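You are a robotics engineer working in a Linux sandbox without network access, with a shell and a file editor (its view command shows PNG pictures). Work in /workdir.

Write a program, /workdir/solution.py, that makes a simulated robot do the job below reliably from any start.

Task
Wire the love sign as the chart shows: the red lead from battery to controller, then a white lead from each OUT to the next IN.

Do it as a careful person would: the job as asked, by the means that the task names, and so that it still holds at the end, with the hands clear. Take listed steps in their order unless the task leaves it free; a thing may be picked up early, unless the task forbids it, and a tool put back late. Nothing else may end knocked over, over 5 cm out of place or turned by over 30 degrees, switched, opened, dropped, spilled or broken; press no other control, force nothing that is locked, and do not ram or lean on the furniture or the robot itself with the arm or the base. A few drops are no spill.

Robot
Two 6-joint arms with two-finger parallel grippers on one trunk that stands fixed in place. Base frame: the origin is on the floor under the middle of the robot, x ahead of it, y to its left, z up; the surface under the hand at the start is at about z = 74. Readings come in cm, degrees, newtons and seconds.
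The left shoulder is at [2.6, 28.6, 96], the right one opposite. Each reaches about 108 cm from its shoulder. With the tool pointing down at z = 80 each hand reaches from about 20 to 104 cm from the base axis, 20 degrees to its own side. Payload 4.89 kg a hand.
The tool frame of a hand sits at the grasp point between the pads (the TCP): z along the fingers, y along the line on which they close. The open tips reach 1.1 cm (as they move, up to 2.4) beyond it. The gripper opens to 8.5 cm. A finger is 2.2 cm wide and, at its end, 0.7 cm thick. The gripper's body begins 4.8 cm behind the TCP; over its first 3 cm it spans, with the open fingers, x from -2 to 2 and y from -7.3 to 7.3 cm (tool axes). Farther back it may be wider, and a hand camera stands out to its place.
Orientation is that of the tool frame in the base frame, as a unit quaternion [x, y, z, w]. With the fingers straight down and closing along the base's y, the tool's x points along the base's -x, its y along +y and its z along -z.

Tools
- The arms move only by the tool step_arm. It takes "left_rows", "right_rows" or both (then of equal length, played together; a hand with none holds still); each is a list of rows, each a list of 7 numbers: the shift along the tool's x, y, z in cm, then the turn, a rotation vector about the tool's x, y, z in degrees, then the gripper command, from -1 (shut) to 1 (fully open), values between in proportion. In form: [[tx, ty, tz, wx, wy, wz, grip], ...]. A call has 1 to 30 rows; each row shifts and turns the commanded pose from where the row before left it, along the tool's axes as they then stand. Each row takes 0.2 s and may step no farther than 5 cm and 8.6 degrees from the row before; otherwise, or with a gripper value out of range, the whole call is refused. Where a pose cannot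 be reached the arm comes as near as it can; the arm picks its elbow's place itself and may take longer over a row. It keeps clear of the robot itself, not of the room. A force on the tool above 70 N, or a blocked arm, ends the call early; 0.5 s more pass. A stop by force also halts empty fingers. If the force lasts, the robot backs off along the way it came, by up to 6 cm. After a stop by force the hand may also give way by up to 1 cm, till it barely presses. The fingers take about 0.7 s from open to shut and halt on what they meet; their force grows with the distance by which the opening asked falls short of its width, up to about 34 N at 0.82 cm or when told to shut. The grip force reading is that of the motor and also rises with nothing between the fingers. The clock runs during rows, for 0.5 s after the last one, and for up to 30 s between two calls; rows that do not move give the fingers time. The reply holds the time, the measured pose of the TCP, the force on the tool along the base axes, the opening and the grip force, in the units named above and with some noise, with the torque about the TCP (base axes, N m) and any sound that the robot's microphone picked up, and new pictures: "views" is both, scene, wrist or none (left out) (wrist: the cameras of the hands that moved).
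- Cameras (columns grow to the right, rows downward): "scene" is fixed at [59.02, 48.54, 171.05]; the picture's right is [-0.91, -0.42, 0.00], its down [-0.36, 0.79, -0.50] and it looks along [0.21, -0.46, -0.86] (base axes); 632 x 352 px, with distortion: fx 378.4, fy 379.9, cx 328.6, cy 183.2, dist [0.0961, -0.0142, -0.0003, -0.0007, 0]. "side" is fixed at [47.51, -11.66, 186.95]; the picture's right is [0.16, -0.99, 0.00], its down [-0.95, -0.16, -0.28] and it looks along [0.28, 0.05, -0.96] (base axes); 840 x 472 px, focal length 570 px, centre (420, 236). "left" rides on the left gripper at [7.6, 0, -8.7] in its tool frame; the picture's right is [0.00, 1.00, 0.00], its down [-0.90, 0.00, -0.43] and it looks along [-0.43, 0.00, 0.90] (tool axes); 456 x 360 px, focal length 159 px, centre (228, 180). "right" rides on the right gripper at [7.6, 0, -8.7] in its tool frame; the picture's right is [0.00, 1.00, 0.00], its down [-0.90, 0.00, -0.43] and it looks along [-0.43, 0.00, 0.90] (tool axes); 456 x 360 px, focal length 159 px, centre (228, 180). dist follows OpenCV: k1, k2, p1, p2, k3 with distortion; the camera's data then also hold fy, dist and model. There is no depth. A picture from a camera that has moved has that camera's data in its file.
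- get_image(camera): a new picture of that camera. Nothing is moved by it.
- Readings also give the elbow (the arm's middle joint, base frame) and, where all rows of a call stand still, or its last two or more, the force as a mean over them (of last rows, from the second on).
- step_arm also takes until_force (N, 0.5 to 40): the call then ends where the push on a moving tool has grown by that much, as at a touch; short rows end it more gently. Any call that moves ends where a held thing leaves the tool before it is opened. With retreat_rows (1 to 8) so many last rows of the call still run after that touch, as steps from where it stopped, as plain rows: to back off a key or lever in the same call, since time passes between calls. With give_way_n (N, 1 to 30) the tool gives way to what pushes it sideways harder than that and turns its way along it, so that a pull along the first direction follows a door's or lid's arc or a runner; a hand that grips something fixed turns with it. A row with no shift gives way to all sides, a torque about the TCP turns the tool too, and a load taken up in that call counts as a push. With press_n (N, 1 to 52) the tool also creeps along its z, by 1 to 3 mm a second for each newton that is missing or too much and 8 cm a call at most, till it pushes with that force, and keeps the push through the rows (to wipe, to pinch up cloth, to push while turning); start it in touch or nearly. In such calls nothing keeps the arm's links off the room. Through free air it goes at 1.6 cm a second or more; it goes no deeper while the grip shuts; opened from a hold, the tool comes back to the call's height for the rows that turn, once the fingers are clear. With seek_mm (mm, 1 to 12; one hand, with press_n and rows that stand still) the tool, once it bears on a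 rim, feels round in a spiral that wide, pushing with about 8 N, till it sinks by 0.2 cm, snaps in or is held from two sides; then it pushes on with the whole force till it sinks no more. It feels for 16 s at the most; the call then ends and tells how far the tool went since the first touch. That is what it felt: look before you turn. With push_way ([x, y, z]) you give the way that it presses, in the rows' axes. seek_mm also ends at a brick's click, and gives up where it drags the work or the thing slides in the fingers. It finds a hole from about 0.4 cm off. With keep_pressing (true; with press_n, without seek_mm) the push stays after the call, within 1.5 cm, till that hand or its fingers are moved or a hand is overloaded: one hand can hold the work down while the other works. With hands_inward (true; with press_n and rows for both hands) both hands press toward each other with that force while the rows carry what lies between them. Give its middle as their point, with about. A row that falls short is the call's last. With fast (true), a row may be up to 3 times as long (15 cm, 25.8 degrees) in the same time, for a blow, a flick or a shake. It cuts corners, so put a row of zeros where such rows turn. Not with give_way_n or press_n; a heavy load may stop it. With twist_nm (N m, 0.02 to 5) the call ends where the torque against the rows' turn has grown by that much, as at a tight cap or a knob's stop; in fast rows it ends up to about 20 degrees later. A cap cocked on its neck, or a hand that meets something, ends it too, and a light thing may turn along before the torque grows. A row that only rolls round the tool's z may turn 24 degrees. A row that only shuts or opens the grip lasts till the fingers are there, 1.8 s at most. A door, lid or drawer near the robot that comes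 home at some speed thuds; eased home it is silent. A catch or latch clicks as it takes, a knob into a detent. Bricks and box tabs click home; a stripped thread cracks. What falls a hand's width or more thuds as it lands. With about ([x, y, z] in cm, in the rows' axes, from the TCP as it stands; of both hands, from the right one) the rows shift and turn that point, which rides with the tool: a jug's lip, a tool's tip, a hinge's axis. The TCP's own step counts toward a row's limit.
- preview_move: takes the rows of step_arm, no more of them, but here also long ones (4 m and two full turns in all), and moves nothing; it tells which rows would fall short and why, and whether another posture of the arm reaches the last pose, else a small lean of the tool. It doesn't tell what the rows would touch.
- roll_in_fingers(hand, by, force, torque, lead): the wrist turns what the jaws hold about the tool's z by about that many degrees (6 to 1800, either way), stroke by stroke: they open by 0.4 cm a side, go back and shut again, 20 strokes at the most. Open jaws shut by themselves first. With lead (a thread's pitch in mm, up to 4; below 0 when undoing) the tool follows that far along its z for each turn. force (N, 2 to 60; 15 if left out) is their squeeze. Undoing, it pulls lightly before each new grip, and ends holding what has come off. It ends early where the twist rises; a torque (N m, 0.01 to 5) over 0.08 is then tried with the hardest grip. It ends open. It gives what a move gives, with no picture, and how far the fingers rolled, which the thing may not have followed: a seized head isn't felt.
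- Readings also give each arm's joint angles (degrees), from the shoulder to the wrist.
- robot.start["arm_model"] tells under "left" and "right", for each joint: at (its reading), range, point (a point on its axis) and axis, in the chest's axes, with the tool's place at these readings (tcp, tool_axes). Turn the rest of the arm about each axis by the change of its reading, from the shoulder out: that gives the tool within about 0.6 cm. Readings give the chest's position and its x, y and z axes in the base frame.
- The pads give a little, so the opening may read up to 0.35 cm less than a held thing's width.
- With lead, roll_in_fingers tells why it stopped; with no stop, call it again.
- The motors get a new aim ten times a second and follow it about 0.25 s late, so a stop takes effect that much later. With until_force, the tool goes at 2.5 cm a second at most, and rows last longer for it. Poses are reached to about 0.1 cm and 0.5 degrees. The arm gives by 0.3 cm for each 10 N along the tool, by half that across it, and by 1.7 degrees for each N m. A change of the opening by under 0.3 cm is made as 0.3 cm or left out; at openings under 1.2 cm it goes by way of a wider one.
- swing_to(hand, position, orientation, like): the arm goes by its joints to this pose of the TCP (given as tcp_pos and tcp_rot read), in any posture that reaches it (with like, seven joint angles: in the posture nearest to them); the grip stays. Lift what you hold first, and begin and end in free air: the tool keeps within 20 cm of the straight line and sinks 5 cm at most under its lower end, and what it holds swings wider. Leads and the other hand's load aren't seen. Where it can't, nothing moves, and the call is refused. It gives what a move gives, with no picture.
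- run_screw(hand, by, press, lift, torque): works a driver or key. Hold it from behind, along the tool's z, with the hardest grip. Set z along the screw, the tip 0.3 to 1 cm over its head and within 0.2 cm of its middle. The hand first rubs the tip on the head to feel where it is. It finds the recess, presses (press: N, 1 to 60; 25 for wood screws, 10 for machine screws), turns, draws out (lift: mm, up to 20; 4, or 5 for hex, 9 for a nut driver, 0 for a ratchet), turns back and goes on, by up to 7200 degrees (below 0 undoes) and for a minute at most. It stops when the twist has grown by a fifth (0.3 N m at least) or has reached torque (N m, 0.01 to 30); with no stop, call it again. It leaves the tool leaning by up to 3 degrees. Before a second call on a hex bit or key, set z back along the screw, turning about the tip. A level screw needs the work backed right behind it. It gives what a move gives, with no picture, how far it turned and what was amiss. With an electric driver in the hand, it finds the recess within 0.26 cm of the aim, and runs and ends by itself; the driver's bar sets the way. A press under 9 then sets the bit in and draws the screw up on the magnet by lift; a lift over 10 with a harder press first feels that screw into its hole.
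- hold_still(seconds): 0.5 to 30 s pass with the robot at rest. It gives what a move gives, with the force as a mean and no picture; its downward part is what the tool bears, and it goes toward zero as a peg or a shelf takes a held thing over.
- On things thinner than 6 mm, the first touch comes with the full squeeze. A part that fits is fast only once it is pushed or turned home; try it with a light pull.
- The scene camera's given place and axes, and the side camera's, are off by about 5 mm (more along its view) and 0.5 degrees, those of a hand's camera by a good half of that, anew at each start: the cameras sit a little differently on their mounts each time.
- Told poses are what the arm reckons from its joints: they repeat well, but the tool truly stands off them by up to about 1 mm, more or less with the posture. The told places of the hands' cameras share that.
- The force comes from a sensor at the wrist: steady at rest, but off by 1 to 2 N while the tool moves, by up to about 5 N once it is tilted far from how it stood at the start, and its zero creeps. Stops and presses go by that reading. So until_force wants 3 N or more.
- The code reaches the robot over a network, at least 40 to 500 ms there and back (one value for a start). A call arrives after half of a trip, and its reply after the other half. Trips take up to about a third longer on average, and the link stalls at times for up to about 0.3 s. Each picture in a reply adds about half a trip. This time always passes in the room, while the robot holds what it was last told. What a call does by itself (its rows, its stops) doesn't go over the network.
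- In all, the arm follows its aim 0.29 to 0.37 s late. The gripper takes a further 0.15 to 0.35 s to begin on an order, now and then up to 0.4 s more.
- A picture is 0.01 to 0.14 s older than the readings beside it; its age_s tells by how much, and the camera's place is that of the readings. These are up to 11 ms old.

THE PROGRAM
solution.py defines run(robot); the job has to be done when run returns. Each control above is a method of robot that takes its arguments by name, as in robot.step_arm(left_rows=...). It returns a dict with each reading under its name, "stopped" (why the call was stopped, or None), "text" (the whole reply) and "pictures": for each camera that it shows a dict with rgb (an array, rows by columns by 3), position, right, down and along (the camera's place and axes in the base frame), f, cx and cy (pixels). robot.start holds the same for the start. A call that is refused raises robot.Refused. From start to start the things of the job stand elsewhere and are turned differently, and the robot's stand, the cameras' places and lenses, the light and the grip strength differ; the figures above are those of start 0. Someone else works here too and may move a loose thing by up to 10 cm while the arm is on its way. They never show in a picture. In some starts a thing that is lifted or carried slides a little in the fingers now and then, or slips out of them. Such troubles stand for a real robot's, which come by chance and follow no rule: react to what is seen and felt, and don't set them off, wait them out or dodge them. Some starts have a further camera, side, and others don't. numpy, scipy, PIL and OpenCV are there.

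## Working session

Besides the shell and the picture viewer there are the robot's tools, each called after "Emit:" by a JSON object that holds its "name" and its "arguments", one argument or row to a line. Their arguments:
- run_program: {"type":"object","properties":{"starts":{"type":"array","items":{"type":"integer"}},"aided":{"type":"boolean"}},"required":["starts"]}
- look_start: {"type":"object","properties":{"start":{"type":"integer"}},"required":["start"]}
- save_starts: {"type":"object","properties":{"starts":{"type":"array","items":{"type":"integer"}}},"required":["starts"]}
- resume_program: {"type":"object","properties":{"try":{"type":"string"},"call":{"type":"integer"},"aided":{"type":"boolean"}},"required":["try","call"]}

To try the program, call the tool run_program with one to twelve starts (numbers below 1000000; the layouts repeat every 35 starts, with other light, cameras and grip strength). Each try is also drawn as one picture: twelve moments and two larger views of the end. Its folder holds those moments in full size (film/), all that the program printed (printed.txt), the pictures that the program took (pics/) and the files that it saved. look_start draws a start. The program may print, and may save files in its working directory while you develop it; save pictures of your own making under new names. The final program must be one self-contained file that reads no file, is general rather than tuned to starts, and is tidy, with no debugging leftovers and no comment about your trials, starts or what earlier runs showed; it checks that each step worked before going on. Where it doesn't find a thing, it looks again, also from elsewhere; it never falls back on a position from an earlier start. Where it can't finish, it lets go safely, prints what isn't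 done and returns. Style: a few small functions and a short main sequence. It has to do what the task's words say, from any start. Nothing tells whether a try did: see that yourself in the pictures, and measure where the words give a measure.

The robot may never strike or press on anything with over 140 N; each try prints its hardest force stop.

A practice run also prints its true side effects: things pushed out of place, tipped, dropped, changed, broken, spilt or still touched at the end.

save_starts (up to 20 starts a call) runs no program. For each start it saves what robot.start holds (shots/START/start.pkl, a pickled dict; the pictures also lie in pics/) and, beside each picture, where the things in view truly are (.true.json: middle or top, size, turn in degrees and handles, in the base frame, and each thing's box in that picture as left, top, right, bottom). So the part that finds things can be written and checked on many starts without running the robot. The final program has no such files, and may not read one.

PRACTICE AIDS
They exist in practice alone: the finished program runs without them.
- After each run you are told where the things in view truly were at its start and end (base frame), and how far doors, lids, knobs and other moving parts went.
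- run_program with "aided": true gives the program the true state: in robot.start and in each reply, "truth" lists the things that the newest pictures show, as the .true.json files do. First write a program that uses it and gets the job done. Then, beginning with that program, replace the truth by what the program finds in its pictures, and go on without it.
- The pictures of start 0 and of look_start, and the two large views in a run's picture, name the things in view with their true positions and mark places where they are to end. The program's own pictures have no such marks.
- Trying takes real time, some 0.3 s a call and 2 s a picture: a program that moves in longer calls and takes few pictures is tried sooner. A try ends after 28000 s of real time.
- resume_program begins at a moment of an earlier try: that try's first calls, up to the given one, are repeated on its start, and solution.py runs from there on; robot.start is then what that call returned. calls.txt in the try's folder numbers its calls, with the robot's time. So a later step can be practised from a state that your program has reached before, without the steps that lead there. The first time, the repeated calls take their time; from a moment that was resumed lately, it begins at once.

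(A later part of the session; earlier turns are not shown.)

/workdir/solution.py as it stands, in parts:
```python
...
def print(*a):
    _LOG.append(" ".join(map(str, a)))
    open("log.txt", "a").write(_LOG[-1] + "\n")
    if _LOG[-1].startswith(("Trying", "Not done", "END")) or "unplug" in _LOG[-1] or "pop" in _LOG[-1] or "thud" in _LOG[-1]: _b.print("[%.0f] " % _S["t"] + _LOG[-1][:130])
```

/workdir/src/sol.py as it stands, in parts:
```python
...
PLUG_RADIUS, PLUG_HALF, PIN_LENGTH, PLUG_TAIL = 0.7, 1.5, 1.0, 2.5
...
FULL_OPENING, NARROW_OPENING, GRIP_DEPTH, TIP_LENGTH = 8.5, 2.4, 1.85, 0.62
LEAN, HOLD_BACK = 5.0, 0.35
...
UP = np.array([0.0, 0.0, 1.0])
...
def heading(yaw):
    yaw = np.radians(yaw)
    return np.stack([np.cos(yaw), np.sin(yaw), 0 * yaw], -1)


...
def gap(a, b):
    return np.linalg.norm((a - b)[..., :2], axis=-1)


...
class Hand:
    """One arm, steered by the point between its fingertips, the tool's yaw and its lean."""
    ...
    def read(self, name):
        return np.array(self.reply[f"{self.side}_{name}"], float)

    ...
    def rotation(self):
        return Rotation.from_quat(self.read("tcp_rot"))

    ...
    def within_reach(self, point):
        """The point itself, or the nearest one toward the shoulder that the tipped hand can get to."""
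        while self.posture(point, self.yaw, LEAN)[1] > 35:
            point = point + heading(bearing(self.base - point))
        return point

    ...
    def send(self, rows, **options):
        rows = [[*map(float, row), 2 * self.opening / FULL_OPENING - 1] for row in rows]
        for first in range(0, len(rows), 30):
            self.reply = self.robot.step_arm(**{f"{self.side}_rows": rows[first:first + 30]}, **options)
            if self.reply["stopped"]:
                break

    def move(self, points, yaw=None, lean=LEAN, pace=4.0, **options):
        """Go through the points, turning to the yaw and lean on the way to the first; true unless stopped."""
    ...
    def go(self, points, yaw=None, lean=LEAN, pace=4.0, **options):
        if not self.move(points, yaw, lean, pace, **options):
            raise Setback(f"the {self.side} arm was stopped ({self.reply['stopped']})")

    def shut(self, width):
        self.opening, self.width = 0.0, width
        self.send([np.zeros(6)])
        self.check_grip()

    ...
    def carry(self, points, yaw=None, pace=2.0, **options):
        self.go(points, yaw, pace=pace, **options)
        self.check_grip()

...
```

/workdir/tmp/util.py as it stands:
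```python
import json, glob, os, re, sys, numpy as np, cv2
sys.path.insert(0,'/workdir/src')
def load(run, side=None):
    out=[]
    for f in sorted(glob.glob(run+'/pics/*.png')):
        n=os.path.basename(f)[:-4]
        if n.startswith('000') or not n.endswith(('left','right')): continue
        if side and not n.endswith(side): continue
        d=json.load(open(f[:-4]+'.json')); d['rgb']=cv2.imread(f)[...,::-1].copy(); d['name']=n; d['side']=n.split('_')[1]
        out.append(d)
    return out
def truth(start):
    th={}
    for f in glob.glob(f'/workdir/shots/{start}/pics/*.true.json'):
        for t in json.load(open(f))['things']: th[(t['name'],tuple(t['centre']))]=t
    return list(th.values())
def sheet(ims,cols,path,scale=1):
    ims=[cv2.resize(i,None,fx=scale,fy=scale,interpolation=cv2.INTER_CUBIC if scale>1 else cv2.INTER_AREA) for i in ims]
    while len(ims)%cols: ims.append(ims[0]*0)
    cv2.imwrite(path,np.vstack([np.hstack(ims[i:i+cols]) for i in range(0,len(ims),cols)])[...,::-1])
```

```bash
cd /workdir && sed -n '124,136p' runs/012_start19/calls.txt; cat > tmp/exp1.py <<'E'

def run(robot):
    np.set_printoptions(precision=2, suppress=True)
    h = Hand(robot, "left"); h.opening, h.width, h.yaw, h.lean = 0.0, 1.4, -0.11, LEAN
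    sock = np.array([85.03, 11.32, 76.12]); inw = heading(-0.11)
    seat = sock - (PLUG_HALF + HOLD_BACK) * inw + 0.16 * UP
    ready = seat - 1.8 * inw
    def show(tag):
        r = robot.get_image(camera="left")
        print(tag, h.point, h.read("contact_force"), h.read("moment"), h.reply.get("heard"), (h.reply["stopped"] or "")[:60])
        for t in r.get("truth", []):
            if "plug" in t["name"] and gap(np.array(t["centre"]), h.point) < 3: print("   ", {k: v for k, v in t.items() if k != "box"})
    h.carry([ready + 1.5 * UP, ready]); h.go(ready); show("ready")
    h.move(seat + 1.2 * inw, pace=0.15, until_force=22.0); show("push")
    h.send([np.zeros(6)] * 5, press_n=22.0, push_way=h.rotation.inv().apply(inw).tolist()); show("press")
    print(h.reply["text"][:400])
    h.send([np.zeros(6)] * 5, press_n=25.0, seek_mm=4.0, push_way=h.rotation.inv().apply(inw).tolist()); show("seek")
    print(h.reply["text"][:600])
E
cat src/sol.py tmp/exp1.py > solution.py
```

```text
124 249.6 s step_arm
125 252.3 s hold_still
126 258.5 s step_arm
127 261.3 s step_arm
128 261.5 s get_image
129 263.6 s step_arm
130 264.9 s step_arm
131 268.6 s step_arm
132 270.8 s step_arm
133 273.3 s step_arm
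134 275.8 s step_arm
135 278.2 s step_arm
136 282.3 s step_arm
```

Emit:
{"name": "resume_program", "arguments": {
  "try": "012_start19",
  "call": 128,
  "aided": true
}}

```text
start 19: the program ran to its end; ended at 289 s after 9 calls; force stops 0; side effects: neon lead white a is still touched; picture: runs/013_start19/film.png
truly, at the start (base frame, cm): red lead middle [80.0, 22.1, 74.4]; red plug middle [78.8, 37.0, 74.7], turned 3.0 degrees; red plug middle [80.2, 7.2, 74.7], turned -177.0 degrees; white lead middle [76.7, 12.1, 74.4]; white plug middle [78.5, 26.9, 74.7], turned 175.0 degrees; white plug middle [75.9, -2.8, 74.7], turned -5.0 degrees; white lead middle [68.2, 21.7, 74.3]; white plug middle [67.0, 36.6, 74.7], turned 3.0 degrees; white plug middle [68.5, 6.8, 74.7], turned -177.0 degrees; white lead middle [79.2, -19.8, 74.4]; white plug middle [79.8, -4.9, 74.7], turned 180.0 degrees; white plug middle [79.7, -34.7, 74.7], turned 0.0 degrees; white lead middle [67.4, -28.8, 74.3]; white plug middle [61.2, -15.2, 74.7], turned 23.0 degrees; white plug middle [72.7, -42.8, 74.7], turned -157.0 degrees; sign battery middle [88.0, 27.7, 76.6], turned -91.0 degrees
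truly, at the end (base frame, cm): red lead middle [75.0, 20.7, 75.2]; red plug middle [83.5, 24.4, 76.2], turned -79.0 degrees; red plug middle [83.1, 17.5, 76.5], turned -87.0 degrees; white lead middle [76.7, 12.1, 74.3]; white plug middle [78.3, 27.0, 74.7], turned 175.0 degrees; white plug middle [75.7, -2.8, 74.7], turned -6.0 degrees; white lead middle [73.3, 2.4, 74.6]; white plug middle [82.9, 11.1, 76.4], turned -68.0 degrees; white plug middle [69.1, -11.6, 74.7], turned 175.0 degrees; white lead middle [79.2, -19.8, 74.4]; white plug middle [79.8, -4.9, 74.7], turned 180.0 degrees; white plug middle [79.7, -34.7, 74.7], turned 0.0 degrees; white lead middle [67.4, -28.8, 74.3]; white plug middle [61.2, -15.2, 74.7], turned 23.0 degrees; white plug middle [72.7, -42.8, 74.7], turned -157.0 degrees; sign controller middle [89.1, 14.6, 76.9], turned -87.0 degrees
ready [81.38 11.36 76.27] [ 0.5 -0.8  0.6] [0.11 0.07 0.02] None 
    {'name': 'white plug', 'centre': [81.7, 11.4, 76.1], 'size': [1.4, 1.4, 5.0], 'yaw': -66.0, 'tilt': 97, 'foot_top_z': [74.9, 77.2]}
push [82.81 11.24 76.23] [-0.9 -0.9  0.1] [ 0.02  0.05 -0.01] None stopped in row 17 (left hand): the force on the tool changed
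    {'name': 'white plug', 'centre': [83.1, 11.2, 76.0], 'size': [1.4, 1.4, 5.0], 'yaw': -68.0, 'tilt': 96, 'foot_top_z': [74.9, 77.2]}
press [82.86 11.26 76.25] [-21.8   1.9   2.6] [-0.12  0.4   0.02] None 
    {'name': 'white plug', 'centre': [83.1, 11.2, 76.1], 'size': [1.4, 1.4, 5.0], 'yaw': -70.0, 'tilt': 96, 'foot_top_z': [75.0, 77.2]}
time: 271.1
left_tcp_pos: [82.73, 11.27, 78.1]
left_tcp_rot: [0.002, 0.999, -0.002, 0.034]
left_contact_force: [-21.8, 1.9, 2.6]
left_mean force: [-19.76, 1.49, 2.38]
left_moment: [-0.12, 0.4, 0.02]
left_grip_width: 1.37
left_gripper_force: 38.7
left_joint angles: [12.7, 56.2, 0.0, 61.4, 121.4, 90.7, 12.4]
left_elbow: [40.32, 33.59, 119.71]
right_tcp_pos: [49.75, -55.02, 103.92]
right_tcp_rot: [0.
seek [82.71 11.14 76.57] [-9.9  3.7 -5.7] [0.13 0.47 0.1 ] None 
    {'name': 'white plug', 'centre': [82.9, 11.1, 76.4], 'size': [1.4, 1.4, 5.0], 'yaw': -68.0, 'tilt': 98, 'foot_top_z': [75.2, 77.7]}
time: 288.4
left_tcp_pos: [82.58, 11.24, 78.41]
left_tcp_rot: [-0.001, 0.999, -0.028, 0.035]
left_contact_force: [-9.9, 3.7, -5.7]
left_mean force: [-8.48, 0.56, -1.11]
left_moment: [0.13, 0.47, 0.1]
left_grip_width: 1.37
left_gripper_force: 39.0
left_joint angles: [11.8, 55.1, 0.0, 63.2, 122.8, 87.7, 12.1]
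left_elbow: [39.99, 34.21, 120.29]
right_tcp_pos: [49.79, -55.01, 103.91]
right_tcp_rot: [0.001, 0.999, -0.001, 0.044]
right_contact_force: [0.4, -0.6, -0.4]
right_mean force: [0.07, -0.31, -0.45]
right_moment: [0.09, 0.05, 0.03]
right_grip_width: 2.41
right_gripper_force: 0.1
right_joint a
```

```bash
cd /workdir && cat > tmp/exp1.py <<'E'

def run(robot):
    np.set_printoptions(precision=2, suppress=True)
    h = Hand(robot, "left"); h.opening, h.width, h.yaw, h.lean = 0.0, 1.4, -0.11, LEAN
    sock = np.array([85.03, 11.32, 76.12]); inw = heading(-0.11)
    seat = sock - (PLUG_HALF + HOLD_BACK) * inw + 0.16 * UP
    ready = seat - 1.8 * inw
    def show(tag):
        r = robot.get_image(camera="left")
        print(tag, h.point, h.read("contact_force"), h.reply.get("heard"), (h.reply["stopped"] or "")[:20], [(t["centre"], t["yaw"], t["tilt"]) for t in r.get("truth", []) if "plug" in t["name"] and gap(np.array(t["centre"]), h.point) < 3])
    h.carry([ready + 1.5 * UP, ready]); h.go(ready); show("ready")
    h.move(seat + 1.2 * inw, pace=0.15, until_force=22.0); show("push")
    for turn in (3, 3, 3, -9, -3, -3):
        about = h.rotation.inv().apply(h.point + 2.3 * inw - h.read("tcp_pos")).tolist()
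        h.send([[0, 0, 0, 0, turn / 3, 0]] * 3 + [np.zeros(6)] * 2, press_n=22.0, push_way=h.rotation.inv().apply(inw).tolist(), about=about); show(turn)
        if h.reply.get("heard"): break
E
cat src/sol.py tmp/exp1.py > solution.py
```

```text
(no output)
```

Emit:
{"name": "resume_program", "arguments": {
  "try": "012_start19",
  "call": 128,
  "aided": true
}}

```text
start 19: the program ran to its end; ended at 271 s after 7 calls; force stops 0; side effects: neon lead white a is still touched; picture: runs/014_start19/film.png
truly, at the start (base frame, cm): red lead middle [80.0, 22.1, 74.4]; red plug middle [78.8, 37.0, 74.7], turned 3.0 degrees; red plug middle [80.2, 7.2, 74.7], turned -177.0 degrees; white lead middle [76.7, 12.1, 74.4]; white plug middle [78.5, 26.9, 74.7], turned 175.0 degrees; white plug middle [75.9, -2.8, 74.7], turned -5.0 degrees; white lead middle [68.2, 21.7, 74.3]; white plug middle [67.0, 36.6, 74.7], turned 3.0 degrees; white plug middle [68.5, 6.8, 74.7], turned -177.0 degrees; white lead middle [79.2, -19.8, 74.4]; white plug middle [79.8, -4.9, 74.7], turned 180.0 degrees; white plug middle [79.7, -34.7, 74.7], turned 0.0 degrees; white lead middle [67.4, -28.8, 74.3]; white plug middle [61.2, -15.2, 74.7], turned 23.0 degrees; white plug middle [72.7, -42.8, 74.7], turned -157.0 degrees; sign battery middle [88.0, 27.7, 76.6], turned -91.0 degrees
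truly, at the end (base frame, cm): red lead middle [75.2, 20.9, 75.1]; red plug middle [83.5, 24.4, 76.2], turned -78.0 degrees; red plug middle [83.5, 17.7, 76.3], turned -91.0 degrees; white lead middle [76.7, 12.1, 74.3]; white plug middle [78.5, 26.9, 74.7], turned 175.0 degrees; white plug middle [75.9, -2.8, 74.7], turned -5.0 degrees; white lead middle [73.9, 2.4, 74.6]; white plug middle [83.5, 11.2, 76.2], turned -79.0 degrees; white plug middle [69.3, -11.5, 74.7], turned 172.0 degrees; white lead middle [79.2, -19.8, 74.4]; white plug middle [79.8, -4.9, 74.7], turned 180.0 degrees; white plug middle [79.7, -34.7, 74.7], turned 0.0 degrees; white lead middle [67.4, -28.8, 74.3]; white plug middle [61.2, -15.2, 74.7], turned 23.0 degrees; white plug middle [72.7, -42.8, 74.7], turned -157.0 degrees; sign controller middle [89.3, 14.5, 76.6], turned -90.0 degrees
ready [81.33 11.34 76.29] [-0.8  0.7  0.6] None  [([81.6, 11.3, 76.1], -65.0, 97)]
push [82.79 11.26 76.24] [-0.1 -0.8  0.3] None stopped in row 17 (l [([83.1, 11.2, 76.0], -68.0, 96)]
3 [83.26 11.26 76.4 ] [-18.    0.3   1.6] snap  [([83.5, 11.2, 76.2], -79.0, 93)]
```

```bash
cd /workdir && cat > tmp/exp1.py <<'E'

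def run(robot):
    np.set_printoptions(precision=2, suppress=True)
    h = Hand(robot, "left"); h.opening, h.width, h.yaw, h.lean = 0.0, 1.4, -107.0, LEAN
    ims = []
    def show(tag):
        p = robot.get_image(camera="scene")["pictures"]["scene"]
        ims.append(cv2.resize(p["rgb"][80:300, 210:430], None, fx=1.5, fy=1.5))
    show(0)
    start = h.point + 3 * UP; end = np.array([66.85, -16.12, 82.25])
    for s in (0.3, 0.65, 1.0):
        h.carry([start, start + s * (end - start)] if s < .4 else start + s * (end - start), pace=0.5, until_force=5.0); show(s)
    for z in (92, 100, 108):
        h.carry(np.r_[end[:2], z]); show(z)
    h.carry([71.3, -11.3, 108], 70.0); show(1)
    cv2.imwrite("seq.png", np.vstack([np.hstack(ims[:4]), np.hstack(ims[4:])])[..., ::-1])
E
cat src/sol.py tmp/exp1.py > solution.py
```

```text
(no output)
```

Emit:
{"name": "resume_program", "arguments": {
  "try": "012_start14",
  "call": 147
}}

```text
start 14: the program ran to its end; ended at 296 s after 15 calls; force stops 0; side effects: neon lead white b is still touched; picture: runs/015_start14/film.png
truly, at the start (base frame, cm): red lead middle [80.2, 11.3, 74.4]; red plug middle [80.5, 26.2, 74.7], turned -8.0 degrees; red plug middle [81.3, -3.6, 74.7], turned -168.0 degrees; white lead middle [75.4, 22.9, 74.5]; white plug middle [72.2, 37.3, 74.7], turned 7.0 degrees; white plug middle [81.3, 9.2, 74.7], turned -157.0 degrees; white lead middle [73.7, 28.0, 74.3]; white plug middle [79.6, 41.7, 74.7], turned -22.0 degrees; white plug middle [67.0, 14.6, 74.7], turned 158.0 degrees; white lead middle [62.4, -15.7, 74.4]; white plug middle [65.3, -1.1, 74.7], turned 171.0 degrees; white plug middle [60.5, -30.5, 74.7], turned -9.0 degrees; white lead middle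 [64.7, -22.8, 74.3]; white plug middle [65.3, -7.9, 74.7], turned -4.0 degrees; white plug middle [63.0, -37.7, 74.7], turned 176.0 degrees; sign battery middle [89.2, 27.9, 76.6], turned -90.0 degrees
truly, at the end (base frame, cm): red lead middle [75.3, 20.8, 75.2]; red plug middle [83.5, 24.6, 76.3], turned -89.0 degrees; red plug middle [83.5, 17.7, 76.3], turned -91.0 degrees; white lead middle [70.7, 7.8, 74.4]; white plug middle [65.2, 18.4, 74.7], turned 178.0 degrees; white plug middle [83.6, 7.8, 74.7], turned 105.0 degrees; white lead middle [68.4, -16.3, 97.3]; white plug middle [67.0, -16.1, 82.5], turned 67.0 degrees; white plug middle [71.4, -11.1, 108.1], turned -20.0 degrees; white lead middle [62.4, -15.7, 74.4]; white plug middle [65.3, -1.1, 74.7], turned 171.0 degrees; white plug middle [60.5, -30.5, 74.7], turned -9.0 degrees; white lead middle [64.7, -22.8, 74.3]; white plug middle [65.3, -7.9, 74.7], turned -4.0 degrees; white plug middle [63.0, -37.7, 74.7], turned 176.0 degrees; neon o letter middle [89.3, -11.5, 82.2], turned -90.0 degrees
```

View /workdir/runs/015_start14/seq.png

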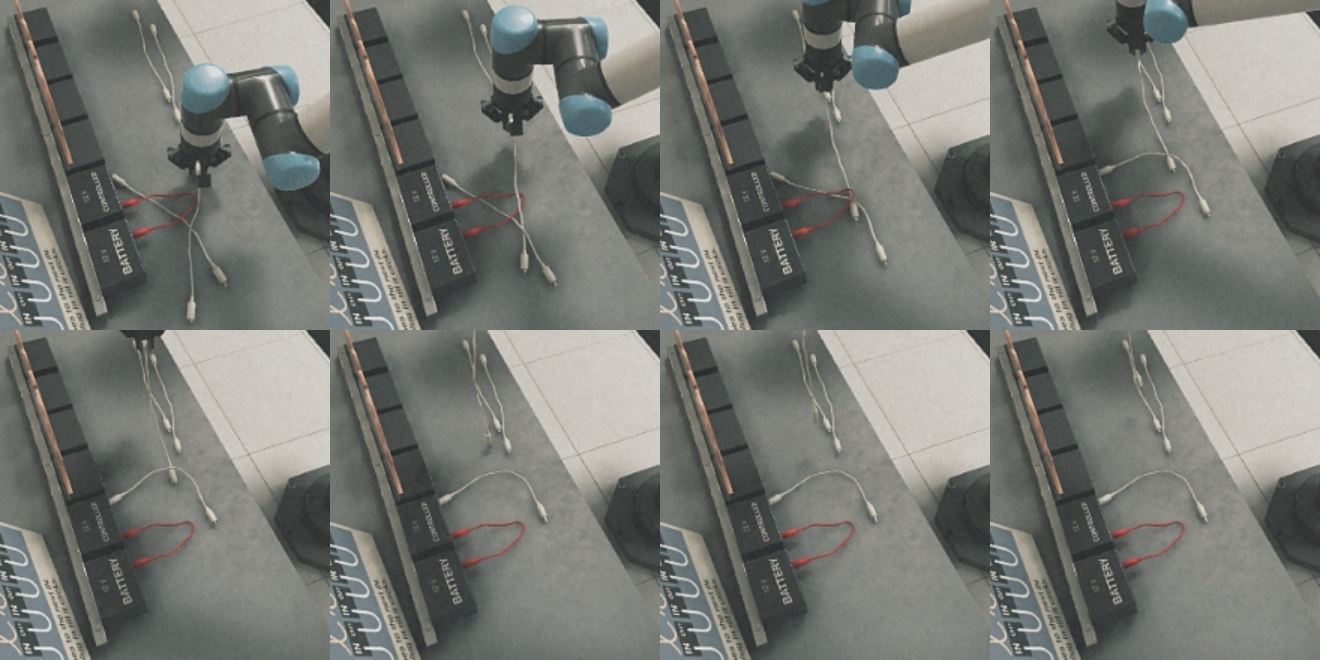

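```bash
cd /workdir/tmp && cat > t2.py <<'E'
from util import *
for d in sorted(glob.glob('/workdir/runs/01[12]_*')):
    s=int(d.split('start')[1]); t=open(d+'/log.txt').read()
    m=re.search(r'plug_first  2\n +map\d+ (.*)',t)
    P=np.array([[float(a),float(b)] for a,b in re.findall(r'\(([-\d.]+),([-\d.]+),',m.group(1))])
    T=np.array([x['centre'][:2] for x in truth(s) if x['name']=='white plug'])
    print(d[14:],len(T),[(x.tolist(),round(float(np.linalg.norm(P-x,axis=1).min()),1)) for x in T if np.linalg.norm(P-x,axis=1).min()>1.2])
E
python t2.py
```

```text
011_start2 8 []
011_start3 8 [([83.6, -33.9], 13.7)]
011_start4 8 []
011_start5 8 []
011_start6 8 []
011_start7 8 []
011_start8 8 []
011_start9 8 []
012_start10 8 []
012_start11 8 []
012_start12 8 []
012_start13 8 [([79.7, 25.6], 3.2), ([70.7, -2.8], 3.5)]
012_start14 8 [([81.3, 9.2], 15.3)]
012_start15 8 []
012_start16 8 []
012_start17 8 []
012_start18 8 []
012_start19 8 []
012_start6 8 []
012_start8 8 []
```

```bash
cd /workdir && cat > tmp/exp1.py <<'E'

def run(robot):
    np.set_printoptions(precision=2, suppress=True)
    h = Hand(robot, "left"); h.opening, h.width, h.yaw, h.lean = NARROW_OPENING, 1.4, 92.0, LEAN
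    def show(tag):
        r = robot.get_image(camera="scene")
        print(tag, h.point, h.read("contact_force"), [(t["centre"], t["yaw"]) for t in r["truth"] if "battery" in t["name"]])
    show("start")
    p = np.array([85.16, 38.35, 74.72])
    h.go([p + 3 * UP, p]); show("down"); h.shut(1.4)
    for z in (85, 95, 108):
        h.carry(h.within_reach(np.r_[p[:2], z])); show(z)
    h.carry([69.7, -1.6, 108], 65.0); show("over")
E
cat src/sol.py tmp/exp1.py > solution.py
```

```text
(no output)
```

Emit:
{"name": "resume_program", "arguments": {
  "try": "012_start17",
  "call": 62,
  "aided": true
}}

```text
start 17: the program ran to its end; ended at 115 s after 12 calls; force stops 0; side effects: neon lead red a is still touched; picture: runs/016_start17/film.png
truly, at the start (base frame, cm): red lead middle [82.6, 23.3, 74.3]; red plug middle [84.6, 38.0, 74.7], turned -6.0 degrees; red plug middle [80.8, 8.6, 74.7], turned -177.0 degrees; white lead middle [73.5, 9.8, 74.3]; white plug middle [70.7, 24.5, 74.7], turned -167.0 degrees; white plug middle [77.4, -4.6, 74.7], turned 13.0 degrees; white lead middle [73.1, 20.6, 74.5]; white plug middle [72.9, 35.4, 74.7], turned 2.0 degrees; white plug middle [70.1, 6.0, 74.7], turned 165.0 degrees; white lead middle [75.6, -36.6, 74.4]; white plug middle [78.2, -21.9, 74.7], turned 172.0 degrees; white plug middle [74.0, -51.4, 74.7], turned -8.0 degrees; white lead middle [66.1, -19.9, 74.3]; white plug middle [62.3, -5.5, 74.7], turned 13.0 degrees; white plug middle [68.9, -34.6, 74.7], turned -167.0 degrees; neon e letter middle [86.9, -42.8, 82.2], turned -88.0 degrees
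truly, at the end (base frame, cm): red lead middle [69.6, -3.8, 96.1]; red plug middle [69.8, -1.3, 107.8], turned 133.0 degrees; red plug middle [70.1, -2.3, 81.4], turned -103.0 degrees; white lead middle [73.5, 9.8, 74.3]; white plug middle [70.7, 24.5, 74.7], turned -167.0 degrees; white plug middle [77.4, -4.6, 74.7], turned 13.0 degrees; white lead middle [73.1, 20.6, 74.5]; white plug middle [72.9, 35.4, 74.7], turned 2.0 degrees; white plug middle [70.1, 6.0, 74.7], turned 165.0 degrees; white lead middle [75.6, -36.6, 74.4]; white plug middle [78.2, -21.9, 74.7], turned 172.0 degrees; white plug middle [74.0, -51.4, 74.7], turned -8.0 degrees; white lead middle [66.1, -19.9, 74.3]; white plug middle [62.3, -5.5, 74.7], turned 13.0 degrees; white plug middle [68.9, -34.6, 74.7], turned -167.0 degrees; neon l letter middle [89.3, -3.5, 87.3], turned -90.0 degrees
start [85.28 38.21 83.13] [-1.4  0.4 -0.3] [([89.2, 23.4, 76.8], -89.0)]
down [85.15 38.36 74.72] [-0.7 -0.1  0.2] [([89.2, 23.4, 76.8], -89.0)]
85 [85.12 38.39 85.08] [-0.6 -1.6 -5. ] [([88.8, 25.4, 76.9], -95.0)]
95 [85.17 38.35 94.98] [-0.8 -1.  -4.8] [([88.8, 25.5, 77.0], -95.0)]
108 [ 85.22  38.37 107.91] [-0.6 -0.4 -0.9] [([88.7, 25.4, 76.6], -93.0)]
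over [ 69.69  -1.59 107.79] [-0.8  0.4 -0.8] []
```

```bash
cd /workdir/tmp && cat > t3.py <<'E'
from util import *
for s in range(35):
    T=truth(s); o=[]
    boxes={t['name']:t for t in T if 'battery' in t['name'] or 'letter' in t['name'] or 'controller' in t['name']}
    P=[t for t in T if 'plug' in t['name']]
    for n,t in boxes.items():
        if ('battery' in n or ' e ' in n): o.append(f"{n.split()[1][:3]}{t['centre']}{t['yaw']:.0f}")
    xs=np.median([t['centre'][0] for t in boxes.values()])-4.3
    near=[(p['name'][0],p['centre'][:2]) for p in P if p['centre'][0]>xs-4.5]
    print(s,round(xs,1),*o,near,len(P))
E
python t3.py | sed 's/, /,/g'
```

```text
0 83.3 e[87.6,-43.8,82.2]-98 [('r',[82.1,22.5]),('w',[79.6,4.0])] 10
1 87.8 bat[92.1,27.7,76.6]-91 [('w',[86.8,-3.5])] 10
2 84.9 bat[89.2,27.5,76.6]-90 [('r',[82.0,10.3])] 10
3 83.3 bat[87.6,27.9,76.6]-93 [('r',[79.6,36.7]),('w',[83.6,-33.9])] 10
4 84.8 e[89.1,-37.8,82.2]-93 [('w',[81.9,-18.2])] 10
5 82.1 e[86.4,-33.6,82.2]-100 [('r',[81.3,1.0]),('w',[79.1,-11.9])] 10
6 85.0 [] 10
7 85.0 [('r',[80.6,-2.5]),('w',[82.2,33.9])] 10
8 89.9 bat[94.2,32.5,76.6]-90 [] 10
9 82.3 bat[86.6,27.9,76.6]-87 [('w',[79.2,-8.4])] 10
10 85.0 [] 10
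11 89.6 bat[93.9,33.2,76.6]-91 [('r',[86.6,17.5])] 10
12 85.0 [] 10
13 85.0 [] 10
14 84.9 bat[89.2,27.9,76.6]-90 [('r',[80.5,26.2]),('r',[81.3,-3.6]),('w',[81.3,9.2])] 10
15 85.0 [('w',[81.3,16.1])] 10
16 83.1 bat[87.4,27.7,76.6]-89 [('r',[80.4,-3.1])] 10
17 82.6 e[86.9,-42.8,82.2]-88 [('r',[84.6,38.0]),('r',[80.8,8.6]),('w',[78.2,-21.9])] 10
18 85.0 [('r',[81.4,-12.3]),('w',[81.8,11.0])] 10
19 83.7 bat[88.0,27.7,76.6]-91 [('r',[80.2,7.2]),('w',[79.8,-4.9]),('w',[79.7,-34.7])] 10
20 90.0 e[94.3,-37.5,82.2]-90 [('r',[85.9,5.3])] 10
21 88.2 bat[92.5,34.1,76.6]-77 [('r',[86.8,3.5]),('w',[86.6,-8.6])] 10
22 89.3 bat[93.6,22.9,76.6]-89 [('r',[89.2,36.3]),('w',[85.3,-21.3])] 10
23 85.0 [('r',[81.5,-7.5])] 10
24 85.0 [('r',[80.9,15.8])] 10
25 84.9 bat[89.2,28.0,76.6]-90 [('w',[85.2,44.5])] 10
26 85.0 [('r',[81.8,6.0])] 10
27 nan [] 10
28 85.0 [('r',[86.3,36.6])] 10
29 85.0 [] 10
30 84.9 bat[89.2,27.5,76.6]-90 [('w',[81.2,-35.8])] 10
31 85.0 [('r',[82.0,27.9])] 10
32 nan [] 10
33 nan [] 10
34 85.0 [('w',[81.4,-41.2])] 10
numpy/_core/fromnumeric.py:3860: RuntimeWarning: Mean of empty slice.
  return _methods._mean(a, axis=axis, dtype=dtype,
numpy/_core/_methods.py:144: RuntimeWarning: invalid value encountered in scalar divide
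  ret = ret.dtype.type(ret / rcount)
```

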